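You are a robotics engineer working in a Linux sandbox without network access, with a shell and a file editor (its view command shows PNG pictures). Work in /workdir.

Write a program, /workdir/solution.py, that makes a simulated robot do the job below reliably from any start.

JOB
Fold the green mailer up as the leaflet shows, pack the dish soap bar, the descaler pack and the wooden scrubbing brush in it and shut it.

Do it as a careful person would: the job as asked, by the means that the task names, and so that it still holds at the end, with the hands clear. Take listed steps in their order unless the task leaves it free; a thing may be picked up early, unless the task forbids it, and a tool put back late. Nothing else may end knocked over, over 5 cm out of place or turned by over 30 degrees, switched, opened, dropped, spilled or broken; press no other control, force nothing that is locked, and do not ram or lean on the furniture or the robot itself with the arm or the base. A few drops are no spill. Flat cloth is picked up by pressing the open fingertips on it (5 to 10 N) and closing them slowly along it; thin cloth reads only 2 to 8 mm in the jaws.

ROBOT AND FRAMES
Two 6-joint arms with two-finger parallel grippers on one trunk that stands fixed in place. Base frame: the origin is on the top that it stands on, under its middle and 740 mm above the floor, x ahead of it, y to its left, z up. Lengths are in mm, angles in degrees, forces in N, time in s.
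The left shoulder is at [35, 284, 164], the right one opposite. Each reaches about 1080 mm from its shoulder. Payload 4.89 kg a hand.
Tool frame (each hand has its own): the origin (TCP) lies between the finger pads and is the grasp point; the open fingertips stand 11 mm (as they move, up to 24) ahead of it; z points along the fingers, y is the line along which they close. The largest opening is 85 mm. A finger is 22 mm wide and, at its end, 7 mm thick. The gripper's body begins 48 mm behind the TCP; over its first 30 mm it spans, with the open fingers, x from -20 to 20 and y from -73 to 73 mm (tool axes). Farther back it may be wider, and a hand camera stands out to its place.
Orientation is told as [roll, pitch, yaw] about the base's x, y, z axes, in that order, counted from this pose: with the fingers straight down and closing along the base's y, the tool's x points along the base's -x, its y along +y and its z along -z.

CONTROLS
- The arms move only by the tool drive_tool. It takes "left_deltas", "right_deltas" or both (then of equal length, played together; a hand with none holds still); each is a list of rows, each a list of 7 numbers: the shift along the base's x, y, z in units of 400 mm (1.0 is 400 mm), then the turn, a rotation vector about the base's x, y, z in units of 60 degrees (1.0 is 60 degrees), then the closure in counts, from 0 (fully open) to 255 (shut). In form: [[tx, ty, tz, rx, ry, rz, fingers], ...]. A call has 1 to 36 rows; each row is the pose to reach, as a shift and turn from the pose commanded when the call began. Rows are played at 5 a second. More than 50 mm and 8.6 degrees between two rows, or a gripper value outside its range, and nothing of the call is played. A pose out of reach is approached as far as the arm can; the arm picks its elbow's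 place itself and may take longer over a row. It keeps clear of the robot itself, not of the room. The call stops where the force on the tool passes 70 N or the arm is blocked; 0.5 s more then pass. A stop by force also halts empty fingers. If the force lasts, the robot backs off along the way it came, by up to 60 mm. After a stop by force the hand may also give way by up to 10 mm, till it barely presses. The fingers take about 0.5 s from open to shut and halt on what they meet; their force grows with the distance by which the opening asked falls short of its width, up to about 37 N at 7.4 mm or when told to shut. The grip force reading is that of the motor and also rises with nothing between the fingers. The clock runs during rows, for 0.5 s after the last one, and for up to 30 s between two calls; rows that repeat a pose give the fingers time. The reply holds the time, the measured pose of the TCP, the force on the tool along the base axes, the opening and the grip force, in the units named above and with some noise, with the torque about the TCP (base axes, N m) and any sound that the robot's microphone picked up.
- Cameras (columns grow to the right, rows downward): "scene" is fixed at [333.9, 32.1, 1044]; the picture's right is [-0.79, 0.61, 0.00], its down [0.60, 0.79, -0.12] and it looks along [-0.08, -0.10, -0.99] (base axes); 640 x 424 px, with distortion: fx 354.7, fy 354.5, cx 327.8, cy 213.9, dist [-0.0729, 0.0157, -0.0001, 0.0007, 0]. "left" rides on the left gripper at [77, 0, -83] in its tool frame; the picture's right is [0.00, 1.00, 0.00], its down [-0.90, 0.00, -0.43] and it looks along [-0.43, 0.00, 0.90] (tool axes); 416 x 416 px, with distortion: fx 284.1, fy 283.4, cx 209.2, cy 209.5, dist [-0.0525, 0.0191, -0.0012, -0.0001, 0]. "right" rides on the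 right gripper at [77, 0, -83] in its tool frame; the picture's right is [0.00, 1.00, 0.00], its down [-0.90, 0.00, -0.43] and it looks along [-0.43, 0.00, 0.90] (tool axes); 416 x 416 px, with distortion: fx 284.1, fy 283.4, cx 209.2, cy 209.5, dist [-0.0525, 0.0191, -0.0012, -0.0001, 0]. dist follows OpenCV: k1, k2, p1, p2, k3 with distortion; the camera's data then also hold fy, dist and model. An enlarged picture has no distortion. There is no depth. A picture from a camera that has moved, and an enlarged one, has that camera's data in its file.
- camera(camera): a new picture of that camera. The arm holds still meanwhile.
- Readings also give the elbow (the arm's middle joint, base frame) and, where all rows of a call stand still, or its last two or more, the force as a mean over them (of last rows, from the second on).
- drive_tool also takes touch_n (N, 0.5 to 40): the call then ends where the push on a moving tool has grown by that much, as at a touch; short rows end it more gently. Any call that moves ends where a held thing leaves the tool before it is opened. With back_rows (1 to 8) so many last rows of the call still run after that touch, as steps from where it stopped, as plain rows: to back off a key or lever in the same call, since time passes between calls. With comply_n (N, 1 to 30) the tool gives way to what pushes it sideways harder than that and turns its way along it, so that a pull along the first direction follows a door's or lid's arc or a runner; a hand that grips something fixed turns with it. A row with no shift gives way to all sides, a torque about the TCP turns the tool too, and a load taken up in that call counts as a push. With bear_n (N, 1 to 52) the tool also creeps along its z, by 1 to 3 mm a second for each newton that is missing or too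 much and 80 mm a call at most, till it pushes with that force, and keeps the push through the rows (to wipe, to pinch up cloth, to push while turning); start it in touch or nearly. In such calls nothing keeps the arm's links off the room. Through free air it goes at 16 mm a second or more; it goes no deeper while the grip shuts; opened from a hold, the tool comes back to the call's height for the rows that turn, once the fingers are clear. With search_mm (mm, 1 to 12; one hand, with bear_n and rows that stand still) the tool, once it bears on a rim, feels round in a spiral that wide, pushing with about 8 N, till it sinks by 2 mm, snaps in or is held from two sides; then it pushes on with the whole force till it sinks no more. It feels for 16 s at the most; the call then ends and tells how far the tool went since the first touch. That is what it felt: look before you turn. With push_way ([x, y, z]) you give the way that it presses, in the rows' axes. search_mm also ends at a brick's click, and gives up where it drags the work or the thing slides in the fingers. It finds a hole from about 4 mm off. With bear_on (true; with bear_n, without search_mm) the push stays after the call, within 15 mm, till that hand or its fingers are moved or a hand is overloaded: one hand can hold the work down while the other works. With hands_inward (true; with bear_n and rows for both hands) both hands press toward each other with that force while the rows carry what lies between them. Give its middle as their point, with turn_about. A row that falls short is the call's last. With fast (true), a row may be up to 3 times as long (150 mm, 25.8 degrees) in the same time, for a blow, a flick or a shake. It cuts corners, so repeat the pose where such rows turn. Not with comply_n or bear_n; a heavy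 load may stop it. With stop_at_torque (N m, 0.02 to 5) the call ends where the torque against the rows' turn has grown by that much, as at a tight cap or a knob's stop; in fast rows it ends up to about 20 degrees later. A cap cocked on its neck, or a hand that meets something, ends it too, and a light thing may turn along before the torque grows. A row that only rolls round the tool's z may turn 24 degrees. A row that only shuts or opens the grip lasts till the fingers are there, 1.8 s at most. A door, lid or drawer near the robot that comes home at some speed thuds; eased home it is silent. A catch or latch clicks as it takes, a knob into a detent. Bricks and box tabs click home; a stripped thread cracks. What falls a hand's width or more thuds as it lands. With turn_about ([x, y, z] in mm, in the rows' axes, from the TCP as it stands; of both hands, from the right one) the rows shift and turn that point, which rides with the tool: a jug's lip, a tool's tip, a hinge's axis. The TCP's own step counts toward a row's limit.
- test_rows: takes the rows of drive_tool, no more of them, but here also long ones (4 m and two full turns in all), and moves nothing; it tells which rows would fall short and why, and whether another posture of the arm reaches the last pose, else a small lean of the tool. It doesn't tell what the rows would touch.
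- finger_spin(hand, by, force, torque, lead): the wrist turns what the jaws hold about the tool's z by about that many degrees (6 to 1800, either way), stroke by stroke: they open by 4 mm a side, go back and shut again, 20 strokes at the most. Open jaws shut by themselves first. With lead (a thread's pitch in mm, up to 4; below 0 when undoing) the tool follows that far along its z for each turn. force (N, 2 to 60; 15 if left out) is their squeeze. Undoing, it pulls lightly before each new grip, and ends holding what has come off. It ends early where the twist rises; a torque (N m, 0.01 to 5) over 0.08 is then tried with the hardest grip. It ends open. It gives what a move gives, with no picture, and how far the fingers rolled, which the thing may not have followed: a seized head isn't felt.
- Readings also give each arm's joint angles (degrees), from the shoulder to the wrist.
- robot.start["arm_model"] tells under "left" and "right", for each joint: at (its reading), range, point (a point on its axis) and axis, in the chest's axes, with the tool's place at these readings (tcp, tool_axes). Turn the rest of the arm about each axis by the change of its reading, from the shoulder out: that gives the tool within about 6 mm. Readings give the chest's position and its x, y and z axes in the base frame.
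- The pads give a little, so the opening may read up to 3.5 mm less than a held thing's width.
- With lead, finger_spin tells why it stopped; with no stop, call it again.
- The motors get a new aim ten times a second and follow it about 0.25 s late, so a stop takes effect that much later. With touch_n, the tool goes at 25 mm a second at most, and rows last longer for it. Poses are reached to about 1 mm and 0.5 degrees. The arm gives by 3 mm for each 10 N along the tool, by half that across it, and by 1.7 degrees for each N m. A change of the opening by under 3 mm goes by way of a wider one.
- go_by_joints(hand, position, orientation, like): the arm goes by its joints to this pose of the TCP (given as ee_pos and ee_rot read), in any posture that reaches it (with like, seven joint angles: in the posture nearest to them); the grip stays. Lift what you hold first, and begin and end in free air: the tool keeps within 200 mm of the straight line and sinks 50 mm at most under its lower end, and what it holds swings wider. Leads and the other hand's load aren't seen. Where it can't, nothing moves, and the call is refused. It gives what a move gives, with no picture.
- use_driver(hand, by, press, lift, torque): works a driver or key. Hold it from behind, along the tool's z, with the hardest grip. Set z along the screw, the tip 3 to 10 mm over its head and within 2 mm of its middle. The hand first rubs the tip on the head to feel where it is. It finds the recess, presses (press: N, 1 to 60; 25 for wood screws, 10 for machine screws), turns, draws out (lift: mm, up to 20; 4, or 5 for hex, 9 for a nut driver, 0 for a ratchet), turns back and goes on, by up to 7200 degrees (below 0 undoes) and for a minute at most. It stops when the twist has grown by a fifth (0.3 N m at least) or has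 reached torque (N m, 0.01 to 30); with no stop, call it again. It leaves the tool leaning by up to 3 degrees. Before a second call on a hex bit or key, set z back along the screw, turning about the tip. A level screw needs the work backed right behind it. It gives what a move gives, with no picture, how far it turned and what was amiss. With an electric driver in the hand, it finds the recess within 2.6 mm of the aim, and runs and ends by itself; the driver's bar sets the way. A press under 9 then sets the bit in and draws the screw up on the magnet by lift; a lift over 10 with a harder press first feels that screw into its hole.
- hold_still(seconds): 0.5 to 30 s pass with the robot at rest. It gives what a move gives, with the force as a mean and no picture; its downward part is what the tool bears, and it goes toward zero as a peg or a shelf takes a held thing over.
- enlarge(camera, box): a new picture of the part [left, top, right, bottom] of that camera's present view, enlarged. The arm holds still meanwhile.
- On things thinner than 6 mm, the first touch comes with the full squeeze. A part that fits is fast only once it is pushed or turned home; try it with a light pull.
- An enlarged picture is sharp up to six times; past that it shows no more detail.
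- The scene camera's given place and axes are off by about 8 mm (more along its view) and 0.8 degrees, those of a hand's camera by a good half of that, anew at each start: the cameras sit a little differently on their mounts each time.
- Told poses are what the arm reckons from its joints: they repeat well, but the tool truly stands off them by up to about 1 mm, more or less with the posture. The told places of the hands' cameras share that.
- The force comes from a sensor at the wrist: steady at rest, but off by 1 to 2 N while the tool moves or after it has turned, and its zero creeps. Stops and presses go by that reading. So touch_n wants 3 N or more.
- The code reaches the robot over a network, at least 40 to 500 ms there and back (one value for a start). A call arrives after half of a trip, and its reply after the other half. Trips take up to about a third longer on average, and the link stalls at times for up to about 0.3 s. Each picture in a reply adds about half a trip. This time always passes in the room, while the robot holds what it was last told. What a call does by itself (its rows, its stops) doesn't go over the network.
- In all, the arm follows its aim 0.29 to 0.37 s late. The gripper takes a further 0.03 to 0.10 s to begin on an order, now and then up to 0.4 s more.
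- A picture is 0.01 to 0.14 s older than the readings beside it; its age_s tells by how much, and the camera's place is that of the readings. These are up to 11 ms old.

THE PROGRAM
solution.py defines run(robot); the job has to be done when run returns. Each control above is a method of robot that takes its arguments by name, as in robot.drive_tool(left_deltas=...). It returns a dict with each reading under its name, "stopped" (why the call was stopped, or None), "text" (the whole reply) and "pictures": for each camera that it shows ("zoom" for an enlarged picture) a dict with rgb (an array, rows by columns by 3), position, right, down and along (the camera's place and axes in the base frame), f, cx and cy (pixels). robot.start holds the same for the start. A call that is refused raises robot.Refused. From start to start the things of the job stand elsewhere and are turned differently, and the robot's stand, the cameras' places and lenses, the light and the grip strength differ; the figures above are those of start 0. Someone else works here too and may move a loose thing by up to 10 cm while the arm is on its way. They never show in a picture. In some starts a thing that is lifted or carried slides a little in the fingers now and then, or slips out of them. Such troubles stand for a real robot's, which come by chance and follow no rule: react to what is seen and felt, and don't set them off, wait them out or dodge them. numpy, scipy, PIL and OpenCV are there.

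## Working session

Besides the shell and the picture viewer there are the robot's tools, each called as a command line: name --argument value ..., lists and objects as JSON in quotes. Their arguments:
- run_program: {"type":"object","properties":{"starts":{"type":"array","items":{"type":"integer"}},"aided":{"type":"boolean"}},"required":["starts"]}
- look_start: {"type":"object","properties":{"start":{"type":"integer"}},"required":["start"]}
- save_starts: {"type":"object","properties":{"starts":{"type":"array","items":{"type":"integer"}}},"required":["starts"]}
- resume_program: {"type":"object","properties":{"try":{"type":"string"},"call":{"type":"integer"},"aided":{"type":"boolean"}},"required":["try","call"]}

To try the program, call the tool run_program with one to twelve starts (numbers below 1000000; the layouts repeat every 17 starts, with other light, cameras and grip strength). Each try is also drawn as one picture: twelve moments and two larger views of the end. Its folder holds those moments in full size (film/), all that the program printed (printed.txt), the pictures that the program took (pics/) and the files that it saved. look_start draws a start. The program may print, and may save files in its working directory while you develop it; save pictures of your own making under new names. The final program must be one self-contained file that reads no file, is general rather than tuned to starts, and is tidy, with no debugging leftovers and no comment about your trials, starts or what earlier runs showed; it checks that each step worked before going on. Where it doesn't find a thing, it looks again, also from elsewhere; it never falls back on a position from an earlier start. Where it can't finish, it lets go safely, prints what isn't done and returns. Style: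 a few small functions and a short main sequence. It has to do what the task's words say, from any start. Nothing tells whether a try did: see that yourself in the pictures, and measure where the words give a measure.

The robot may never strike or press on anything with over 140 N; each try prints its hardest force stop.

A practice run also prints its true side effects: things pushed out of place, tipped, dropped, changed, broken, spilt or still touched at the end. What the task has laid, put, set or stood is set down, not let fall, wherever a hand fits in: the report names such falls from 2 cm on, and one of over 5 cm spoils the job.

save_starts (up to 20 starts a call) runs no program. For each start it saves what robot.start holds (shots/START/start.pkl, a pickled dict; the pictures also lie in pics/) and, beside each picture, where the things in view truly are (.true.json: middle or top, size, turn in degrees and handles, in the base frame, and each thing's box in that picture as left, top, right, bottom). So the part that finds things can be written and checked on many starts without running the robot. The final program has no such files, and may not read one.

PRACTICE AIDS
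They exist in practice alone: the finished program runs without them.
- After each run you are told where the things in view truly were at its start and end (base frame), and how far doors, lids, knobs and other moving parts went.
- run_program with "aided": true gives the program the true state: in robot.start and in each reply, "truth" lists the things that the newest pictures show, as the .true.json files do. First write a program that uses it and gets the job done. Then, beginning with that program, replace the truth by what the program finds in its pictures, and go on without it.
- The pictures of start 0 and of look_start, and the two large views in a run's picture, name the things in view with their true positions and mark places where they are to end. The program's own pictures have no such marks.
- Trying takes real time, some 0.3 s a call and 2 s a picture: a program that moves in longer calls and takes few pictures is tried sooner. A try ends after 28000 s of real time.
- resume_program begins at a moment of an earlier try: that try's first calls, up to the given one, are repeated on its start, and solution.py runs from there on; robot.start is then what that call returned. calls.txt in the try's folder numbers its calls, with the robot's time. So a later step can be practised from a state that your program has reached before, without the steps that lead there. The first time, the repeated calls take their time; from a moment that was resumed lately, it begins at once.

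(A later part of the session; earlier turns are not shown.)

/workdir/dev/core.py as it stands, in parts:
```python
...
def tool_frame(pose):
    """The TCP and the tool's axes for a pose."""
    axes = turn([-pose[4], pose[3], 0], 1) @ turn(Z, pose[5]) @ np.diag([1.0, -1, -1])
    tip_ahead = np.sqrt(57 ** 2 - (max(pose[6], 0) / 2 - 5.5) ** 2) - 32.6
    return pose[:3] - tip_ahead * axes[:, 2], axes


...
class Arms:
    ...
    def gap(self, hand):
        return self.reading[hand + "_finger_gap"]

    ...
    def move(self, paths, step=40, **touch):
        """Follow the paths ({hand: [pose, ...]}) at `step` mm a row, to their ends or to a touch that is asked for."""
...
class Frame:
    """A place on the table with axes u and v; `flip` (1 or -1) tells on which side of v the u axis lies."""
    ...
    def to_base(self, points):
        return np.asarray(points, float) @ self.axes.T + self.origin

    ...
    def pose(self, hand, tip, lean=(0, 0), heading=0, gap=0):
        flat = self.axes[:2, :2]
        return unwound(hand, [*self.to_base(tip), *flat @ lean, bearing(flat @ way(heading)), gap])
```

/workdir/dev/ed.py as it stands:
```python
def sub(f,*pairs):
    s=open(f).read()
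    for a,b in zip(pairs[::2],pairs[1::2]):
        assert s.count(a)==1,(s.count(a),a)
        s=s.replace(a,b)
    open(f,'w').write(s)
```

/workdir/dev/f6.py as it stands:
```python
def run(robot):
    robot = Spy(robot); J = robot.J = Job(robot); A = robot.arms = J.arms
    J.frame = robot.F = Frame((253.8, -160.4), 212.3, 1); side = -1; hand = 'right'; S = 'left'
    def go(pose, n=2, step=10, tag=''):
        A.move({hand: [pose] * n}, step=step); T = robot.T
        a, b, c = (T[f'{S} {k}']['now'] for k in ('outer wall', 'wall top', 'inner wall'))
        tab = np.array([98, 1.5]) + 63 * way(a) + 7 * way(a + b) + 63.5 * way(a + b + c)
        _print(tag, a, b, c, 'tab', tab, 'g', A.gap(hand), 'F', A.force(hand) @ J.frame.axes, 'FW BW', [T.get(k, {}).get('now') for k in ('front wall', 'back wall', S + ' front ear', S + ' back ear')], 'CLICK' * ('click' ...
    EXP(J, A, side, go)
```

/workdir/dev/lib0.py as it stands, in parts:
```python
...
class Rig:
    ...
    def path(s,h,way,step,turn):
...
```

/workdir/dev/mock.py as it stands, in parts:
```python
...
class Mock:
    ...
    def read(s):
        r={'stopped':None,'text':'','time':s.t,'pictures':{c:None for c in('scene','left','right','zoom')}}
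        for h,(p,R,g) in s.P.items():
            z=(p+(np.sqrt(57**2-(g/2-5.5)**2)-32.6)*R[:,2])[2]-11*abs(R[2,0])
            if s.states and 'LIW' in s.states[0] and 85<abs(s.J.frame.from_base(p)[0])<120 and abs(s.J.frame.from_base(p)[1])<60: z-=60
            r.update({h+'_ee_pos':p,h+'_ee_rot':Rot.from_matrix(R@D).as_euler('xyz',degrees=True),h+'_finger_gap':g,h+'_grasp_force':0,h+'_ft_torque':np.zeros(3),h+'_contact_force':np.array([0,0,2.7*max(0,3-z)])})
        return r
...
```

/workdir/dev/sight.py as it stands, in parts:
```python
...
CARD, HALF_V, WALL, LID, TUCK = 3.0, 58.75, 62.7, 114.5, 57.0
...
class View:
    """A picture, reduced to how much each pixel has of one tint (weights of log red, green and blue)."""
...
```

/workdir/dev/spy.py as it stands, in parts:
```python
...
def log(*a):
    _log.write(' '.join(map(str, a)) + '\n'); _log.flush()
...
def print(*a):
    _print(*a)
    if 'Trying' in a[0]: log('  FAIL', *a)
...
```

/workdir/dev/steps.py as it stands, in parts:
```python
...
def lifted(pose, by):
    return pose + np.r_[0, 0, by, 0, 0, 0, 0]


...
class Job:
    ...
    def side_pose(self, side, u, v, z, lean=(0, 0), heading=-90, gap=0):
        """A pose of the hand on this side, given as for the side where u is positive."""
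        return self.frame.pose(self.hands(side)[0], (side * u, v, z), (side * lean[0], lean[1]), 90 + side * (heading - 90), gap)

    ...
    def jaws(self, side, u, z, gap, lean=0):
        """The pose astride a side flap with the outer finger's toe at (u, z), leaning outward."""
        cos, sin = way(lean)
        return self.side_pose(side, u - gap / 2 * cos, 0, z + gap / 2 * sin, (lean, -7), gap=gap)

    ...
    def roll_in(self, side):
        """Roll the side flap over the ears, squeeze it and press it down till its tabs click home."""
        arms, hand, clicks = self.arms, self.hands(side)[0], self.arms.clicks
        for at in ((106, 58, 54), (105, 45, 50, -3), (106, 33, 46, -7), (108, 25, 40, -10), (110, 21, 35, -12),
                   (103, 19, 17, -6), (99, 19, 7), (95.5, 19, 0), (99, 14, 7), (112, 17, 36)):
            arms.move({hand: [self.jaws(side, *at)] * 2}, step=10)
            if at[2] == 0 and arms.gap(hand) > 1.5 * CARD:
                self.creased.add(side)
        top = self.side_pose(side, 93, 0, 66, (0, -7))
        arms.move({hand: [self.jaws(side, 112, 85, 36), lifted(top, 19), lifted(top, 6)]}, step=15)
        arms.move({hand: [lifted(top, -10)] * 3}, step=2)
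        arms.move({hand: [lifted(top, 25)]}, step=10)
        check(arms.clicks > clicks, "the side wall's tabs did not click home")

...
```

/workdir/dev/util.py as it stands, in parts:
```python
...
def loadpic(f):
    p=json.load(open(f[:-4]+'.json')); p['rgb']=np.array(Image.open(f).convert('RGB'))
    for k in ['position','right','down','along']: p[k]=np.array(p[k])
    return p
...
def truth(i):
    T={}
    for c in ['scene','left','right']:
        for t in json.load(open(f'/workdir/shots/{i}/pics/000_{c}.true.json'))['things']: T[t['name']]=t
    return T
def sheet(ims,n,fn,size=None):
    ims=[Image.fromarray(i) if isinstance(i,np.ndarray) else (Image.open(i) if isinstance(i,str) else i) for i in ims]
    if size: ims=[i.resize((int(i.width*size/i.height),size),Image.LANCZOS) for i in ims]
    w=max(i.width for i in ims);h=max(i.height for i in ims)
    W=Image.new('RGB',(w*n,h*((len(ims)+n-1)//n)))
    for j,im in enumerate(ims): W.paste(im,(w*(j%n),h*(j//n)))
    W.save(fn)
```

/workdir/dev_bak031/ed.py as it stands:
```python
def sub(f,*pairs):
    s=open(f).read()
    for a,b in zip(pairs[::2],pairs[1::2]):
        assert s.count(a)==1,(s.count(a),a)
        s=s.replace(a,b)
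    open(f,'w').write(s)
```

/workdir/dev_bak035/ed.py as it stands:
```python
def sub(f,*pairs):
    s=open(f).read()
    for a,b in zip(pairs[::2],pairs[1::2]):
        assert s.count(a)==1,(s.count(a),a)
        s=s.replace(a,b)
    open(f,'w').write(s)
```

resume_program --try "035_start13612" --call 92 --aided true

```text
start 13612: the program ran to its end; ended at 307 s after 20 calls; force stops 0; side effects: parcel is still touched; parcel right back ear is still touched; parcel right side is still touched; parcel left side is still touched; parcel left inner is still touched; picture: runs/040_start13612/film.png
truly, at the start (base frame, mm): green mailer middle [218.0, -169.0, 2.0], turned 56.0 degrees; dish soap bar middle [268.0, 202.0, 18.0], turned 59.0 degrees; green mailer inside top [215.0, -166.0, 3.0], turned 56.0 degrees; descaler pack middle [149.0, 283.0, 18.0], turned 54.0 degrees; wooden scrubbing brush middle [209.0, 243.0, 19.0], turned 53.0 degrees; green mailer right front ear middle [360.0, -117.0, 2.0], turned to -0.0 degrees (shut 90.0, open 0.0); green mailer right inner wall middle [329.0, -3.0, 2.0], turned to 0.0 degrees (shut 90.0, open 0.0); green mailer right wall top middle [310.0, -31.0, 2.0], turned to -0.0 degrees (shut 90.0, open 0.0); green mailer right outer wall middle [290.0, -60.0, 2.0], turned to -0.0 degrees (shut 90.0, open 0.0); green mailer front wall middle [293.0, -219.0, 2.0], turned to 0.0 degrees (shut 90.0, open 0.0)
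truly, at the end (base frame, mm): green mailer middle [256.0, -160.0, 2.0], turned 123.0 degrees; dish soap bar middle [268.0, 202.0, 18.0], turned 59.0 degrees; green mailer inside top [253.0, -162.0, 3.0], turned 123.0 degrees; descaler pack middle [149.0, 283.0, 18.0], turned 54.0 degrees; wooden scrubbing brush middle [209.0, 243.0, 19.0], turned 53.0 degrees; green mailer right back ear middle [174.0, -100.0, 35.0], turned to 90.3 degrees (shut 90.0, open 0.0); green mailer left wall top middle [308.0, -239.0, 65.0], turned to 79.6 degrees (shut 90.0, open 0.0); green mailer left inner wall middle [306.0, -237.0, 35.0], turned to 100.8 degrees (shut 90.0, open 0.0); green mailer left outer wall middle [310.0, -242.0, 33.0], turned to 90.1 degrees (shut 90.0, open 0.0); green mailer left front ear middle [338.0, -220.0, 34.0], turned to 89.6 degrees (shut 90.0, open 0.0); green mailer right outer wall middle [186.0, -51.0, 4.0], turned to 4.2 degrees (shut 90.0, open 0.0); green mailer right front ear middle [233.0, -58.0, 34.0], turned to 82.6 degrees (shut 90.0, open 0.0); green mailer right wall top middle [167.0, -22.0, 6.0], turned to 0.9 degrees (shut 90.0, open 0.0); green mailer back wall middle [204.0, -194.0, 33.0], turned to 83.1 degrees (shut 90.0, open 0.0); green mailer right lid wing middle [138.0, -105.0, 122.0], turned to 0.5 degrees (shut 90.0, open 0.0); green mailer right inner wall middle [148.0, 7.0, 9.0], turned to 0.0 degrees (shut 90.0, open 0.0)
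truly, parts that move: green mailer right front ear turns from 90 (shut) to 0 (open) degrees: -0 at the start, -0 to 82.6 on the way, 82.6 at the end; green mailer right inner wall turns from 90 (shut) to 0 (open) degrees: 0 at the start, 0 to 0 on the way, 0 at the end; green mailer right wall top turns from 90 (shut) to 0 (open) degrees: -0 at the start, -0 to 0.9 on the way, 0.9 at the end; green mailer right outer wall turns from 90 (shut) to 0 (open) degrees: -0 at the start, -0 to 4.2 on the way, 4.2 at the end; green mailer front wall turns from 90 (shut) to 0 (open) degrees: 0 at the start, 0 to 84.2 on the way, 84.2 at the end; green mailer left inner wall turns from 90 (shut) to 0 (open) degrees: 74.6 at the start, 74.6 to 110.3 on the way, 100.8 at the end; green mailer right back ear turns from 90 (shut) to 0 (open) degrees: 89.9 at the start, 89.9 to 90.9 on the way, 90.3 at the end; green mailer left outer wall turns from 90 (shut) to 0 (open) degrees: 89.4 at the start, 89.2 to 90.5 on the way, 90.1 at the end
(103, 19, 17, -6) 90.5 69.7 104.2 tab [84.7  3.7] g 17.9 F [-4.8 -0.4 -1.7] FW BW [84.2, 83.7, 91.8, None] 
(101, 46, 14, 4) 89.2 74.7 96.4 tab [81.5  3.8] g 14.1 F [-3.3 -1.1 -4.9] FW BW [84.2, 83.1, 89.4, None] 
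(97.5, 46, 6, 4) 89.5 70.6 104.3 tab [85.8  3.7] g 12.0 F [-3.7 -0.3 -3.1] FW BW [84.2, 83.1, 89.5, None] 
0 89.7 69.7 106.4 tab [87.1  3.6] g 11.2 F [-4.4 -0.5 -2.8] FW BW [84.2, 83.1, 89.5, None] 
3 89.8 69.6 108.2 tab [89.   3.5] g 10.4 F [-6.8 -0.6 -2.4] FW BW [84.2, 83.0, 89.5, None] 
6 89.9 69.4 109.2 tab [89.9  3.5] g 9.9 F [-6.4 -1.2  2. ] FW BW [84.2, 82.9, 89.5, None] 
9 89.9 69.7 110.3 tab [91.4  3.4] g 9.6 F [-6.1  2.2 11.3] FW BW [84.2, 82.9, 89.6, None] 
12 89.9 72.8 107.3 tab [91.4  3.1] g 9.6 F [-4.4  3.  16.4] FW BW [84.2, 82.9, 89.5, None] 
15 89.8 75.9 104.4 tab [91.5  2.7] g 9.6 F [-4.5  1.9 16.4] FW BW [84.2, 83.0, 89.5, None] 
18 89.9 78.1 102.2 tab [91.5  2.5] g 9.6 F [-2.3  2.7 17.2] FW BW [84.2, 83.0, 89.6, None] 
21 90.0 79.6 100.8 tab [91.6  2.3] g 9.6 F [-2.8 -0.3 16.3] FW BW [84.2, 83.1, 89.6, None]
```

```bash
cd /workdir/dev; cat > x1.py <<'E'
def EXP(J, A, side, go):
    A.pose['right'] = J.jaws(side, 110, 21, 35, -12); A.aim['right'] = tool_frame(A.pose['right'])
    for at in ((103, 19, 17, -6), (101, 48, 14, 4), (97.5, 48, 6, 4)): go(J.jaws(side, *at), tag=at)
    for at in ((97.5, 38, 6, 3.5), (98, 24, 6, 0.5), (97, 10, 3, 0)): go(J.jaws(side, *at), 1, 0.8, tag=at)
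    go(J.jaws(side, 112, 17, 36))
    top = J.side_pose(side, 93, 0, 66, (0, -7))
    A.move({'right': [J.jaws(side, 112, 85, 36), lifted(top, 19), lifted(top, 6)]}, step=15)
    for z in (-10, 25): go(lifted(top, z), 3, 2 if z < 25 else 10, z)
E
cat core.py sight.py steps.py main.py spy.py f6.py x1.py > ../solution.py
```

```text
(no output)
```

resume_program --try "035_start13612" --call 92 --aided true

```text
start 13612: the program ran to its end; ended at 310 s after 11 calls; force stops 0; side effects: parcel is still touched; parcel right back ear is still touched; parcel right side is still touched; picture: runs/041_start13612/film.png
truly, at the start (base frame, mm): green mailer middle [218.0, -169.0, 2.0], turned 56.0 degrees; dish soap bar middle [268.0, 202.0, 18.0], turned 59.0 degrees; green mailer inside top [215.0, -166.0, 3.0], turned 56.0 degrees; descaler pack middle [149.0, 283.0, 18.0], turned 54.0 degrees; wooden scrubbing brush middle [209.0, 243.0, 19.0], turned 53.0 degrees; green mailer right front ear middle [360.0, -117.0, 2.0], turned to -0.0 degrees (shut 90.0, open 0.0); green mailer right inner wall middle [329.0, -3.0, 2.0], turned to 0.0 degrees (shut 90.0, open 0.0); green mailer right wall top middle [310.0, -31.0, 2.0], turned to -0.0 degrees (shut 90.0, open 0.0); green mailer right outer wall middle [290.0, -60.0, 2.0], turned to -0.0 degrees (shut 90.0, open 0.0); green mailer front wall middle [293.0, -219.0, 2.0], turned to 0.0 degrees (shut 90.0, open 0.0)
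truly, at the end (base frame, mm): green mailer middle [257.0, -161.0, 2.0], turned 123.0 degrees; dish soap bar middle [268.0, 202.0, 18.0], turned 59.0 degrees; green mailer inside top [253.0, -163.0, 3.0], turned 123.0 degrees; descaler pack middle [149.0, 283.0, 18.0], turned 54.0 degrees; wooden scrubbing brush middle [209.0, 243.0, 19.0], turned 53.0 degrees; green mailer right back ear middle [175.0, -101.0, 34.0], turned to 89.9 degrees (shut 90.0, open 0.0); green mailer left wall top middle [308.0, -241.0, 65.0], turned to 84.9 degrees (shut 90.0, open 0.0); green mailer right outer wall middle [186.0, -52.0, 4.0], turned to 4.1 degrees (shut 90.0, open 0.0); green mailer right front ear middle [234.0, -59.0, 34.0], turned to 82.6 degrees (shut 90.0, open 0.0); green mailer left lid wing middle [259.0, -291.0, 122.0], turned to 0.2 degrees (shut 90.0, open 0.0); green mailer right wall top middle [168.0, -23.0, 6.0], turned to 0.9 degrees (shut 90.0, open 0.0); green mailer left inner wall middle [306.0, -238.0, 34.0], turned to 94.4 degrees (shut 90.0, open 0.0); green mailer left outer wall middle [310.0, -244.0, 33.0], turned to 89.5 degrees (shut 90.0, open 0.0); green mailer left front ear middle [338.0, -222.0, 34.0], turned to 89.5 degrees (shut 90.0, open 0.0); green mailer back wall middle [204.0, -195.0, 33.0], turned to 83.6 degrees (shut 90.0, open 0.0); green mailer right lid wing middle [139.0, -105.0, 122.0], turned to 0.5 degrees (shut 90.0, open 0.0)
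truly, parts that move: green mailer right front ear turns from 90 (shut) to 0 (open) degrees: -0 at the start, -0 to 82.6 on the way, 82.6 at the end; green mailer right inner wall turns from 90 (shut) to 0 (open) degrees: 0 at the start, 0 to 0 on the way, 0 at the end; green mailer right wall top turns from 90 (shut) to 0 (open) degrees: -0 at the start, -0 to 0.9 on the way, 0.9 at the end; green mailer right outer wall turns from 90 (shut) to 0 (open) degrees: -0 at the start, -0 to 4.1 on the way, 4.1 at the end; green mailer front wall turns from 90 (shut) to 0 (open) degrees: 0 at the start, 0 to 84.2 on the way, 84.2 at the end; green mailer left inner wall turns from 90 (shut) to 0 (open) degrees: 74.6 at the start, 74.6 to 106.7 on the way, 94.4 at the end; green mailer right back ear turns from 90 (shut) to 0 (open) degrees: 89.9 at the start, 89.9 to 90.5 on the way, 89.9 at the end; green mailer left outer wall turns from 90 (shut) to 0 (open) degrees: 89.4 at the start, 89.1 to 90.5 on the way, 89.5 at the end
(103, 19, 17, -6) 90.5 69.6 104.2 tab [84.6  3.7] g 17.9 F [-5.1  0.  -1.8] FW BW [84.2, 83.7, 91.8, None] 
(101, 48, 14, 4) 89.1 72.3 96.1 tab [78.6  4.7] g 14.7 F [-2.5 -0.6 -4.5] FW BW [84.2, 83.0, 89.4, None] 
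(97.5, 48, 6, 4) 89.5 70.7 104.3 tab [85.9  3.7] g 11.5 F [-4.4  0.2 -3.4] FW BW [84.2, 83.1, 89.5, None] 
(97.5, 38, 6, 3.5) 90.4 68.9 106.7 tab [86.6  3.6] g 11.2 F [-6.3  3.6  6.9] FW BW [84.2, 82.9, 90.0, None] 
(98, 24, 6, 0.5) 89.7 77.1 103.1 tab [91.4  2.6] g 9.6 F [-5.   1.4 17.4] FW BW [84.2, 83.0, 89.5, None] 
(97, 10, 3, 0) 90.0 80.1 100.3 tab [91.5  2.2] g 9.6 F [-4.5  4.3 33.3] FW BW [84.2, 83.2, 89.6, None] CLICK
 89.6 78.9 100.4 tab [90.4  2.4] g 36.0 F [-2.8 -0.3 -3.6] FW BW [84.2, 83.2, 89.5, None] 
-10 89.5 84.3 95.0 tab [90.3  1.8] g 0.0 F [ 3.1  7.4 30.4] FW BW [84.2, 83.5, 89.5, None] 
25 89.5 84.9 94.4 tab [90.3  1.7] g 0.0 F [-3.1 -0.4 -4.2] FW BW [84.2, 83.6, 89.5, None]
```

```bash
cd /workdir/dev; python - <<'E'
from ed import sub
sub('steps.py',
'''        """Roll the side flap over the ears, squeeze it and press it down till its tabs click home."""''',
'''        """Roll the side flap over the ears, stroke it down while its tabs near their slots, and press them home."""''',
'''(103, 19, 17, -6), (99, 19, 7), (95.5, 19, 0), (99, 14, 7), (112, 17, 36)):
            arms.move({hand: [self.jaws(side, *at)] * 2}, step=10)
            if at[2] == 0 and arms.gap(hand) > 1.5 * CARD:
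                self.creased.add(side)
''','''(103, 19, 17, -6), (101, 48, 14, 4), (97.5, 48, 6, 4)):
            arms.move({hand: [self.jaws(side, *at)] * 2}, step=10)
        for at in ((97.5, 38, 6, 3.5), (98, 24, 6, 0.5), (97, 12, 3, 0)):
            arms.move({hand: [self.jaws(side, *at)]}, step=0.8)
        if arms.gap(hand) > 1.7 * CARD:
            self.creased.add(side)
''',
'''[self.jaws(side, 112, 85, 36), lifted(top, 19)''','''[self.jaws(side, 112, z, 36) for z in (19, 19, 85)] + [lifted(top, 19)''',
'''lifted(top, -10)''','''lifted(top, -14)''')
E
cat > ds.py <<'E'
import glob,os,re,json,util,numpy as np
def finds():
    """(run, good, n, picture file, truth) of each picture taken in find"""
    for d in sorted(glob.glob('/workdir/runs/0[2-9]*_start*')):
        if d.split('/')[-1]<'029' or not os.path.exists(d+'/log.txt'): continue
        L=open(d+'/log.txt').read().split('\n'); f=sorted((x for x in glob.glob(d+'/pics/*.png') if not os.path.basename(x).startswith('000')),key=lambda s:int(os.path.basename(s).split('_')[0]))
        k=0; g=None
        for i,l in enumerate(L):
            if l.startswith('=='): g=l.split('pack the ')[1].split(' @')[0] if 'pack the' in l else None; n=0
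            if re.match(r'#\d+ t\d+ \S* ?(left|right|scene) \|',l):
                if g and k<len(f): yield d.split('/')[-1],g,n,f[k],l.split()[2],L[i+1]; n+=1
                k+=1
E
python - <<'E'
import ds,util,os
F=list(ds.finds()); print(len(F)); seen={}
for r,g,n,f,w,s in F:
    if g[0]=='w' and n==0: seen[int(r.split('start')[1])%17]=f
print(sorted(seen)); util.sheet([seen[k] for k in sorted(seen)],6,'a.png',250); print(os.listdir(os.path.dirname(f))[:6])
E
```

```text
530
[0, 1, 2, 3, 4, 5, 6, 7, 8, 9, 10, 11, 12, 13, 14, 15, 16]
['001_scene.png', '007_left.json', '100_left.png', '217_left.json', '137_left.json', '215_left.png']
```

View /workdir/dev/a.png

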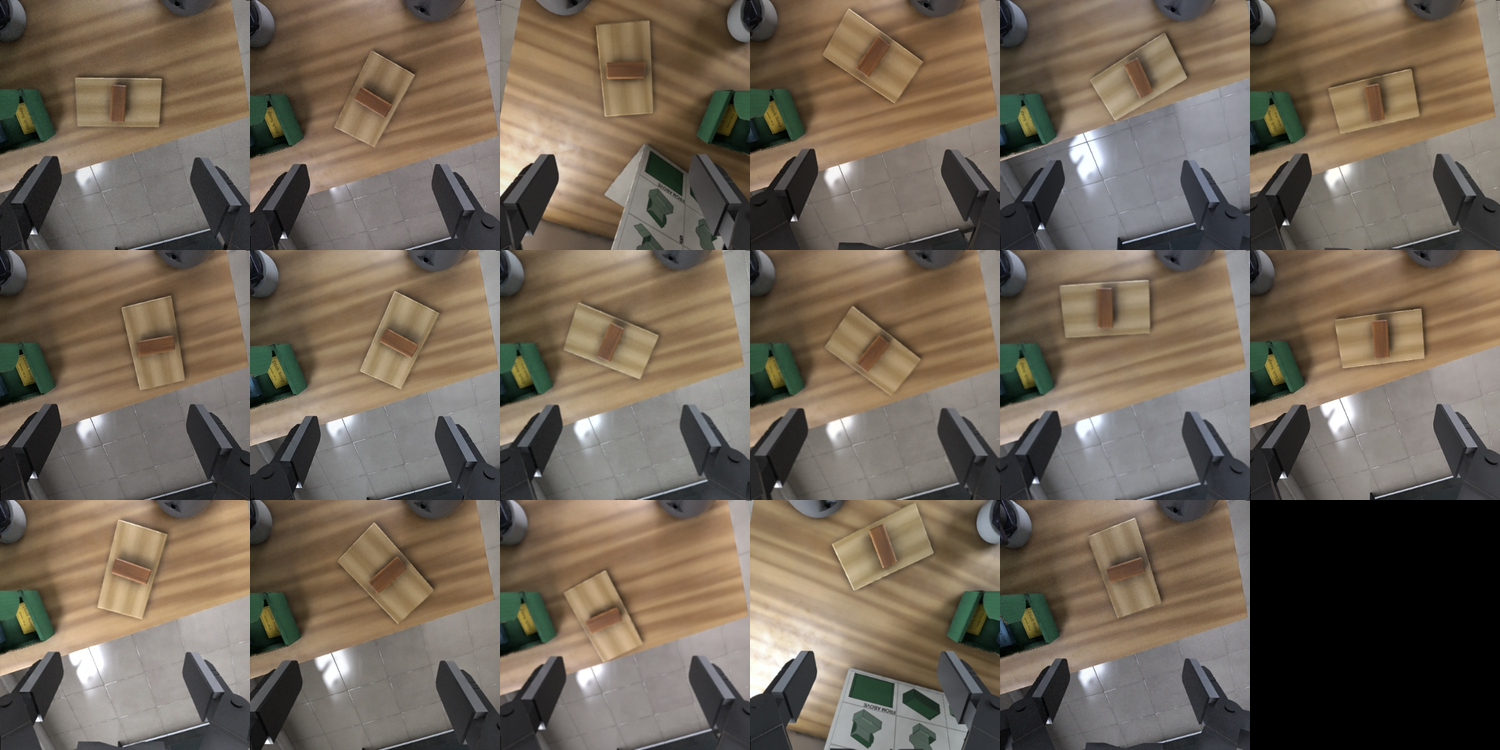

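```bash
cd /workdir/dev; cat core.py sight.py steps.py main.py > /tmp/lib.py; cat > t10.py <<'E'
import sys; sys.path.insert(0,'/tmp')
import ds,util,re,numpy as np, lib, cv2
np.set_printoptions(precision=2,suppress=True,linewidth=200)
R={}
for r,g,n,f,w,s in ds.finds():
    m=re.findall(r'-?\d+,\d*',s)
    if 'SEE' not in s or 'mailer' in s or 'find' not in w: continue
    m=[float(x.replace(',','.')) for x in m]
    if len(m)>5 and abs(m[4])+abs(m[5])>15: continue
    p=util.loadpic(f); F=lib.Frame(m[1:3],m[3],1)
    pts=F.to_base([(u,v,24) for u in range(-12,13,4) for v in range(-30,31,5)])
    V=[lib.View(p,t,np.zeros(6)) for t in ((1,-1,0),(0,1,-1))]
    a,b=(np.nanmedian(v.at(pts)) for v in V); A,B=(v.image for v in V); wood=(A>0.12)&(B>0.2)
    R.setdefault(g,[]).append([m[0],a,b,np.median(A[wood]),np.median(B[wood]),a-np.median(A[wood]),b-np.median(B[wood]),np.percentile(A[wood],90)-np.median(A[wood]),np.percentile(B[wood],90)-np.median(B[wood]),wood.mean()])
for g,x in R.items(): print(g,len(x)); print(np.percentile(x,[0,5,50,95,100],axis=0))
E
python t10.py; python - <<'E'
import util
T=util.truth(0)
for n in ('dish soap bar','descaler pack','wooden scrubbing brush','bread board'): print(T[n])
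E
```

```text
descaler pack 121
[[ 0.2  -0.42 -0.27  0.16  0.23 -0.64 -0.51  0.02  0.03  0.28]
 [ 0.27 -0.33 -0.24  0.17  0.24 -0.51 -0.49  0.03  0.03  0.48]
 [ 0.34 -0.28 -0.2   0.21  0.29 -0.49 -0.48  0.04  0.04  0.71]
 [ 0.41 -0.24 -0.14  0.25  0.34 -0.46 -0.46  0.05  0.08  0.85]
 [ 0.43 -0.19 -0.06  0.29  0.35 -0.46 -0.37  0.09  0.65  0.93]]
dish soap bar 112
[[ 0.17  0.09  0.59  0.16  0.22 -0.08  0.34  0.03  0.03  0.28]
 [ 0.29  0.11  0.74  0.17  0.24 -0.07  0.46  0.03  0.04  0.53]
 [ 0.4   0.15  0.8   0.21  0.29 -0.06  0.52  0.04  0.05  0.74]
 [ 0.47  0.2   0.86  0.26  0.34 -0.05  0.55  0.05  0.08  0.94]
 [ 0.48  0.23  0.89  0.29  0.34 -0.05  0.56  0.06  0.09  0.97]]
wooden scrubbing brush 100
[[ 0.11  0.29  0.23  0.16  0.23  0.12 -0.01  0.03  0.03  0.29]
 [ 0.12  0.31  0.28  0.17  0.24  0.13  0.    0.03  0.03  0.57]
 [ 0.14  0.35  0.34  0.2   0.28  0.15  0.06  0.04  0.04  0.77]
 [ 0.17  0.41  0.4   0.28  0.34  0.17  0.08  0.05  0.06  0.96]
 [ 0.17  0.44  0.41  0.29  0.34  0.18  0.09  0.05  0.06  0.99]]
{'name': 'dish soap bar', 'centre': [246.0, 117.0, 18.0], 'size': [76.0, 46.0, 18.0], 'yaw': -16.0, 'tilt': 0, 'foot_top_z': [9.0, 27.0]}
{'name': 'descaler pack', 'centre': [293.0, 253.0, 18.0], 'size': [84.0, 42.0, 17.0], 'yaw': -21.0, 'tilt': 0, 'foot_top_z': [9.0, 26.0]}
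{'name': 'wooden scrubbing brush', 'centre': [269.0, 185.0, 19.0], 'size': [88.0, 36.0, 19.0], 'yaw': -22.0, 'tilt': 0, 'foot_top_z': [9.0, 28.0]}
{'name': 'bread board', 'centre': [269.0, 185.0, 5.0], 'size': [120.0, 210.0, 9.0], 'yaw': -19.0, 'tilt': 0, 'foot_top_z': [0.0, 9.0]}
```

```bash
cd /workdir; grep -l "fly<pack.*left the tool\|pack L.*left the tool\|lower<pack.*left the tool" runs/*/log.txt; for s in 034_start2229 035_start5114 035_start1702; do grep -B1 -A2 "pack.*left the tool" runs/$s/log.txt | cut -c1-250 | sed -E "s/'head pan[^']*'//"; done; echo; grep -A22 "== 12" runs/035_start8506/log.txt | cut -c1-150 | tail -16
```

```text
runs/034_start2229/log.txt
runs/035_start1702/log.txt
runs/035_start5114/log.txt
#197 t582 pick<pack L F[-0.4 -0.2 -0.1] R e[ 0.8 1. -0.1] g36.0 F[ 0.4 0.3 -0.1] |
#198 t585 fly<pack L F[-0.1 0.2 -0.5] R e[99.6 64.2 0.2] g21.9 F[-0.8 -0.7 -2.8] | brush[206,-208,19],-51,0 ['stopped in row 12 (right hand): the held thing left the tool; the commanded pose is now the measured one']
#199 t592 fly<pack L e[0. 0. 0.] g49.6 F[ 0.2 0.2 -1.1] R e[-0.1 -0.1 0. ] g21.9 F[ 0.1 -3.8 -8.2] |
#200 t594 pack L F[ 0.3 -0.2 -0.2] R e[ 0.4 -0.2 -0.4] g21.9 F[-0.3 -3.7 -8.5] |
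#180 t493 pick<pack L e[ 0.3 0.1 -0.3] g42.1 F[-0.3 -0. -0.5] R F[-0.2 0.4 0.4] | pack[364,149,19],-84,0
#181 t495 fly<pack L e[ 65.6 -60.1 0.3] g28.1 F[-0.1 0.7 -0.6] R F[-0.5 -0. 0.2] | pack[362,158,18],-87,0 ['stopped in row 8 (left hand): the held thing left the tool; the commanded pose is now the measured one']
#182 t498 fly<pack L e[ 0.1 -0.1 -0.5] g28.1 F[-0.3 -0.8 -0.7] R e[ 0. 0. -0.1] g49.7 F[-0.2 0.3 0.5] |
#183 t501 pack L e[-0.3 -0.1 -0.2] g28.1 F[-1.3 -1.2 -0.7] R F[-0. 0.1 0.5] |
#200 t634 pick<pack L F[-1.3 1.1 -0.3] R e[ 0.1 -0.4 -0.1] g36.0 F[ 0.8 -0.1 -0.8] | []
#201 t642 fly<pack L F[-1.2 0.1 0.1] R e[15.7 10.1 -0.5] g22.0 F[-7. -0.2 -4.6] | brush[236,-125,24],110,74 [, 'stopped in row 34 (right hand): the held thing left the tool; the commanded pose is now the measured one']
#202 t645 fly<pack L e[0.1 0. 0. ] g49.9 F[-1.4 0.6 0. ] R e[0.6 0.2 0. ] g22.0 F[-6.4 -1.4 -4.6] | []
#203 t648 pack L F[-1.7 1. 0. ] R e[1.3 0.3 0.2] g22.0 F[-6.9 -1.2 -5.2] | []

#195 t643 fly<pick L e[ 0.7 0.5 -0.7] g60.5 F[ 3.6 -5.9 -4.4] R F[ 0.2 -1.3 -0.5] |
#196 t646 lower<pick L e[ 0.7 -0.1 10.8] g60.5 F[-0.2 0.2 0.9] R F[ 0.8 -0.6 -0.2] | ["stopped in row 9 (left hand): the force on the tool changed by 
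#197 t648 pick<pack L e[-0.1 0.7 -0.6] g36.0 F[-0.1 -0.1 -0.5] R F[ 1.1 -0.7 -0.6] | brush[275,280,19],81,0
#198 t657 fly<pack L e[ 0.3 0.5 -0.4] g36.0 F[-2.5 6.2 3.5] R F[ 0.6 -0.3 -0.3] | brush[280,107,63],-143,8
#199 t659 fly<pack L e[-0.1 0.7 0.2] g36.0 F[-2.7 6.5 3.6] R F[ 0.9 -0.4 -0.3] | brush[281,77,63],178,0
#200 t662 pack L e[ 0. 0.1 -0.3] g36.0 F[-2.7 5.9 3.8] R F[ 0.6 0.2 -0.6] | brush[-2,4,88],178,0
#201 t668 lower<pack L e[0. 0.1 6.6] g36.0 F[-0.2 -0.2 1.2] R F[-0.5 0.2 -0.6] | brush[-2,4,13],178,0 ["stopped in row 21 (left hand): the force on th
#202 t670 pack L e[0. 0.1 0.2] g39.6 F[-0. 0.4 -0.6] R F[-0.2 -0. -0.1] | pack[-60,1,12],177,0 bar[58,4,12],-1,0
#203 t672 pack L e[ 0.1 -0.1 0. ] g39.6 F[-0.1 0.1 -0.5] R F[-0.1 -0.3 -0.7] |
#204 t680 fly<view L e[-0.1 -0.1 -0.2] g84.5 F[ 1.2 -3.5 -2.4] R e[ 0.2 -0.3 0.2] g49.9 F[-0.2 -0.5 -0.1] |
#205 t682 fly<view L e[-0.1 -0.1 -0.3] g84.5 F[ 0.9 -3.8 -2.5] R e[ 0.2 -0.3 0.3] g49.9 F[ 0.3 -0.6 -0.5] |
#206 t0 view<look left |
  SEE mailer 0,130 [228,9 -95,8] 177,7 err [-1,1 -2,1] -0,3 
  SEE brush 0,595 [224,3 -96,8] -2,4 err [1,2 0,7] -0,4 
== 13 fold the tuck flap @206
#207 t689 fly<hold_front L e[0.2 0.2 0.1] g49.9 F[ 1. -3.6 -2.1] R e[ 0.4 0.4 -0. ] g40.1 F[ 0.1 -0.4 -1.7] |
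```

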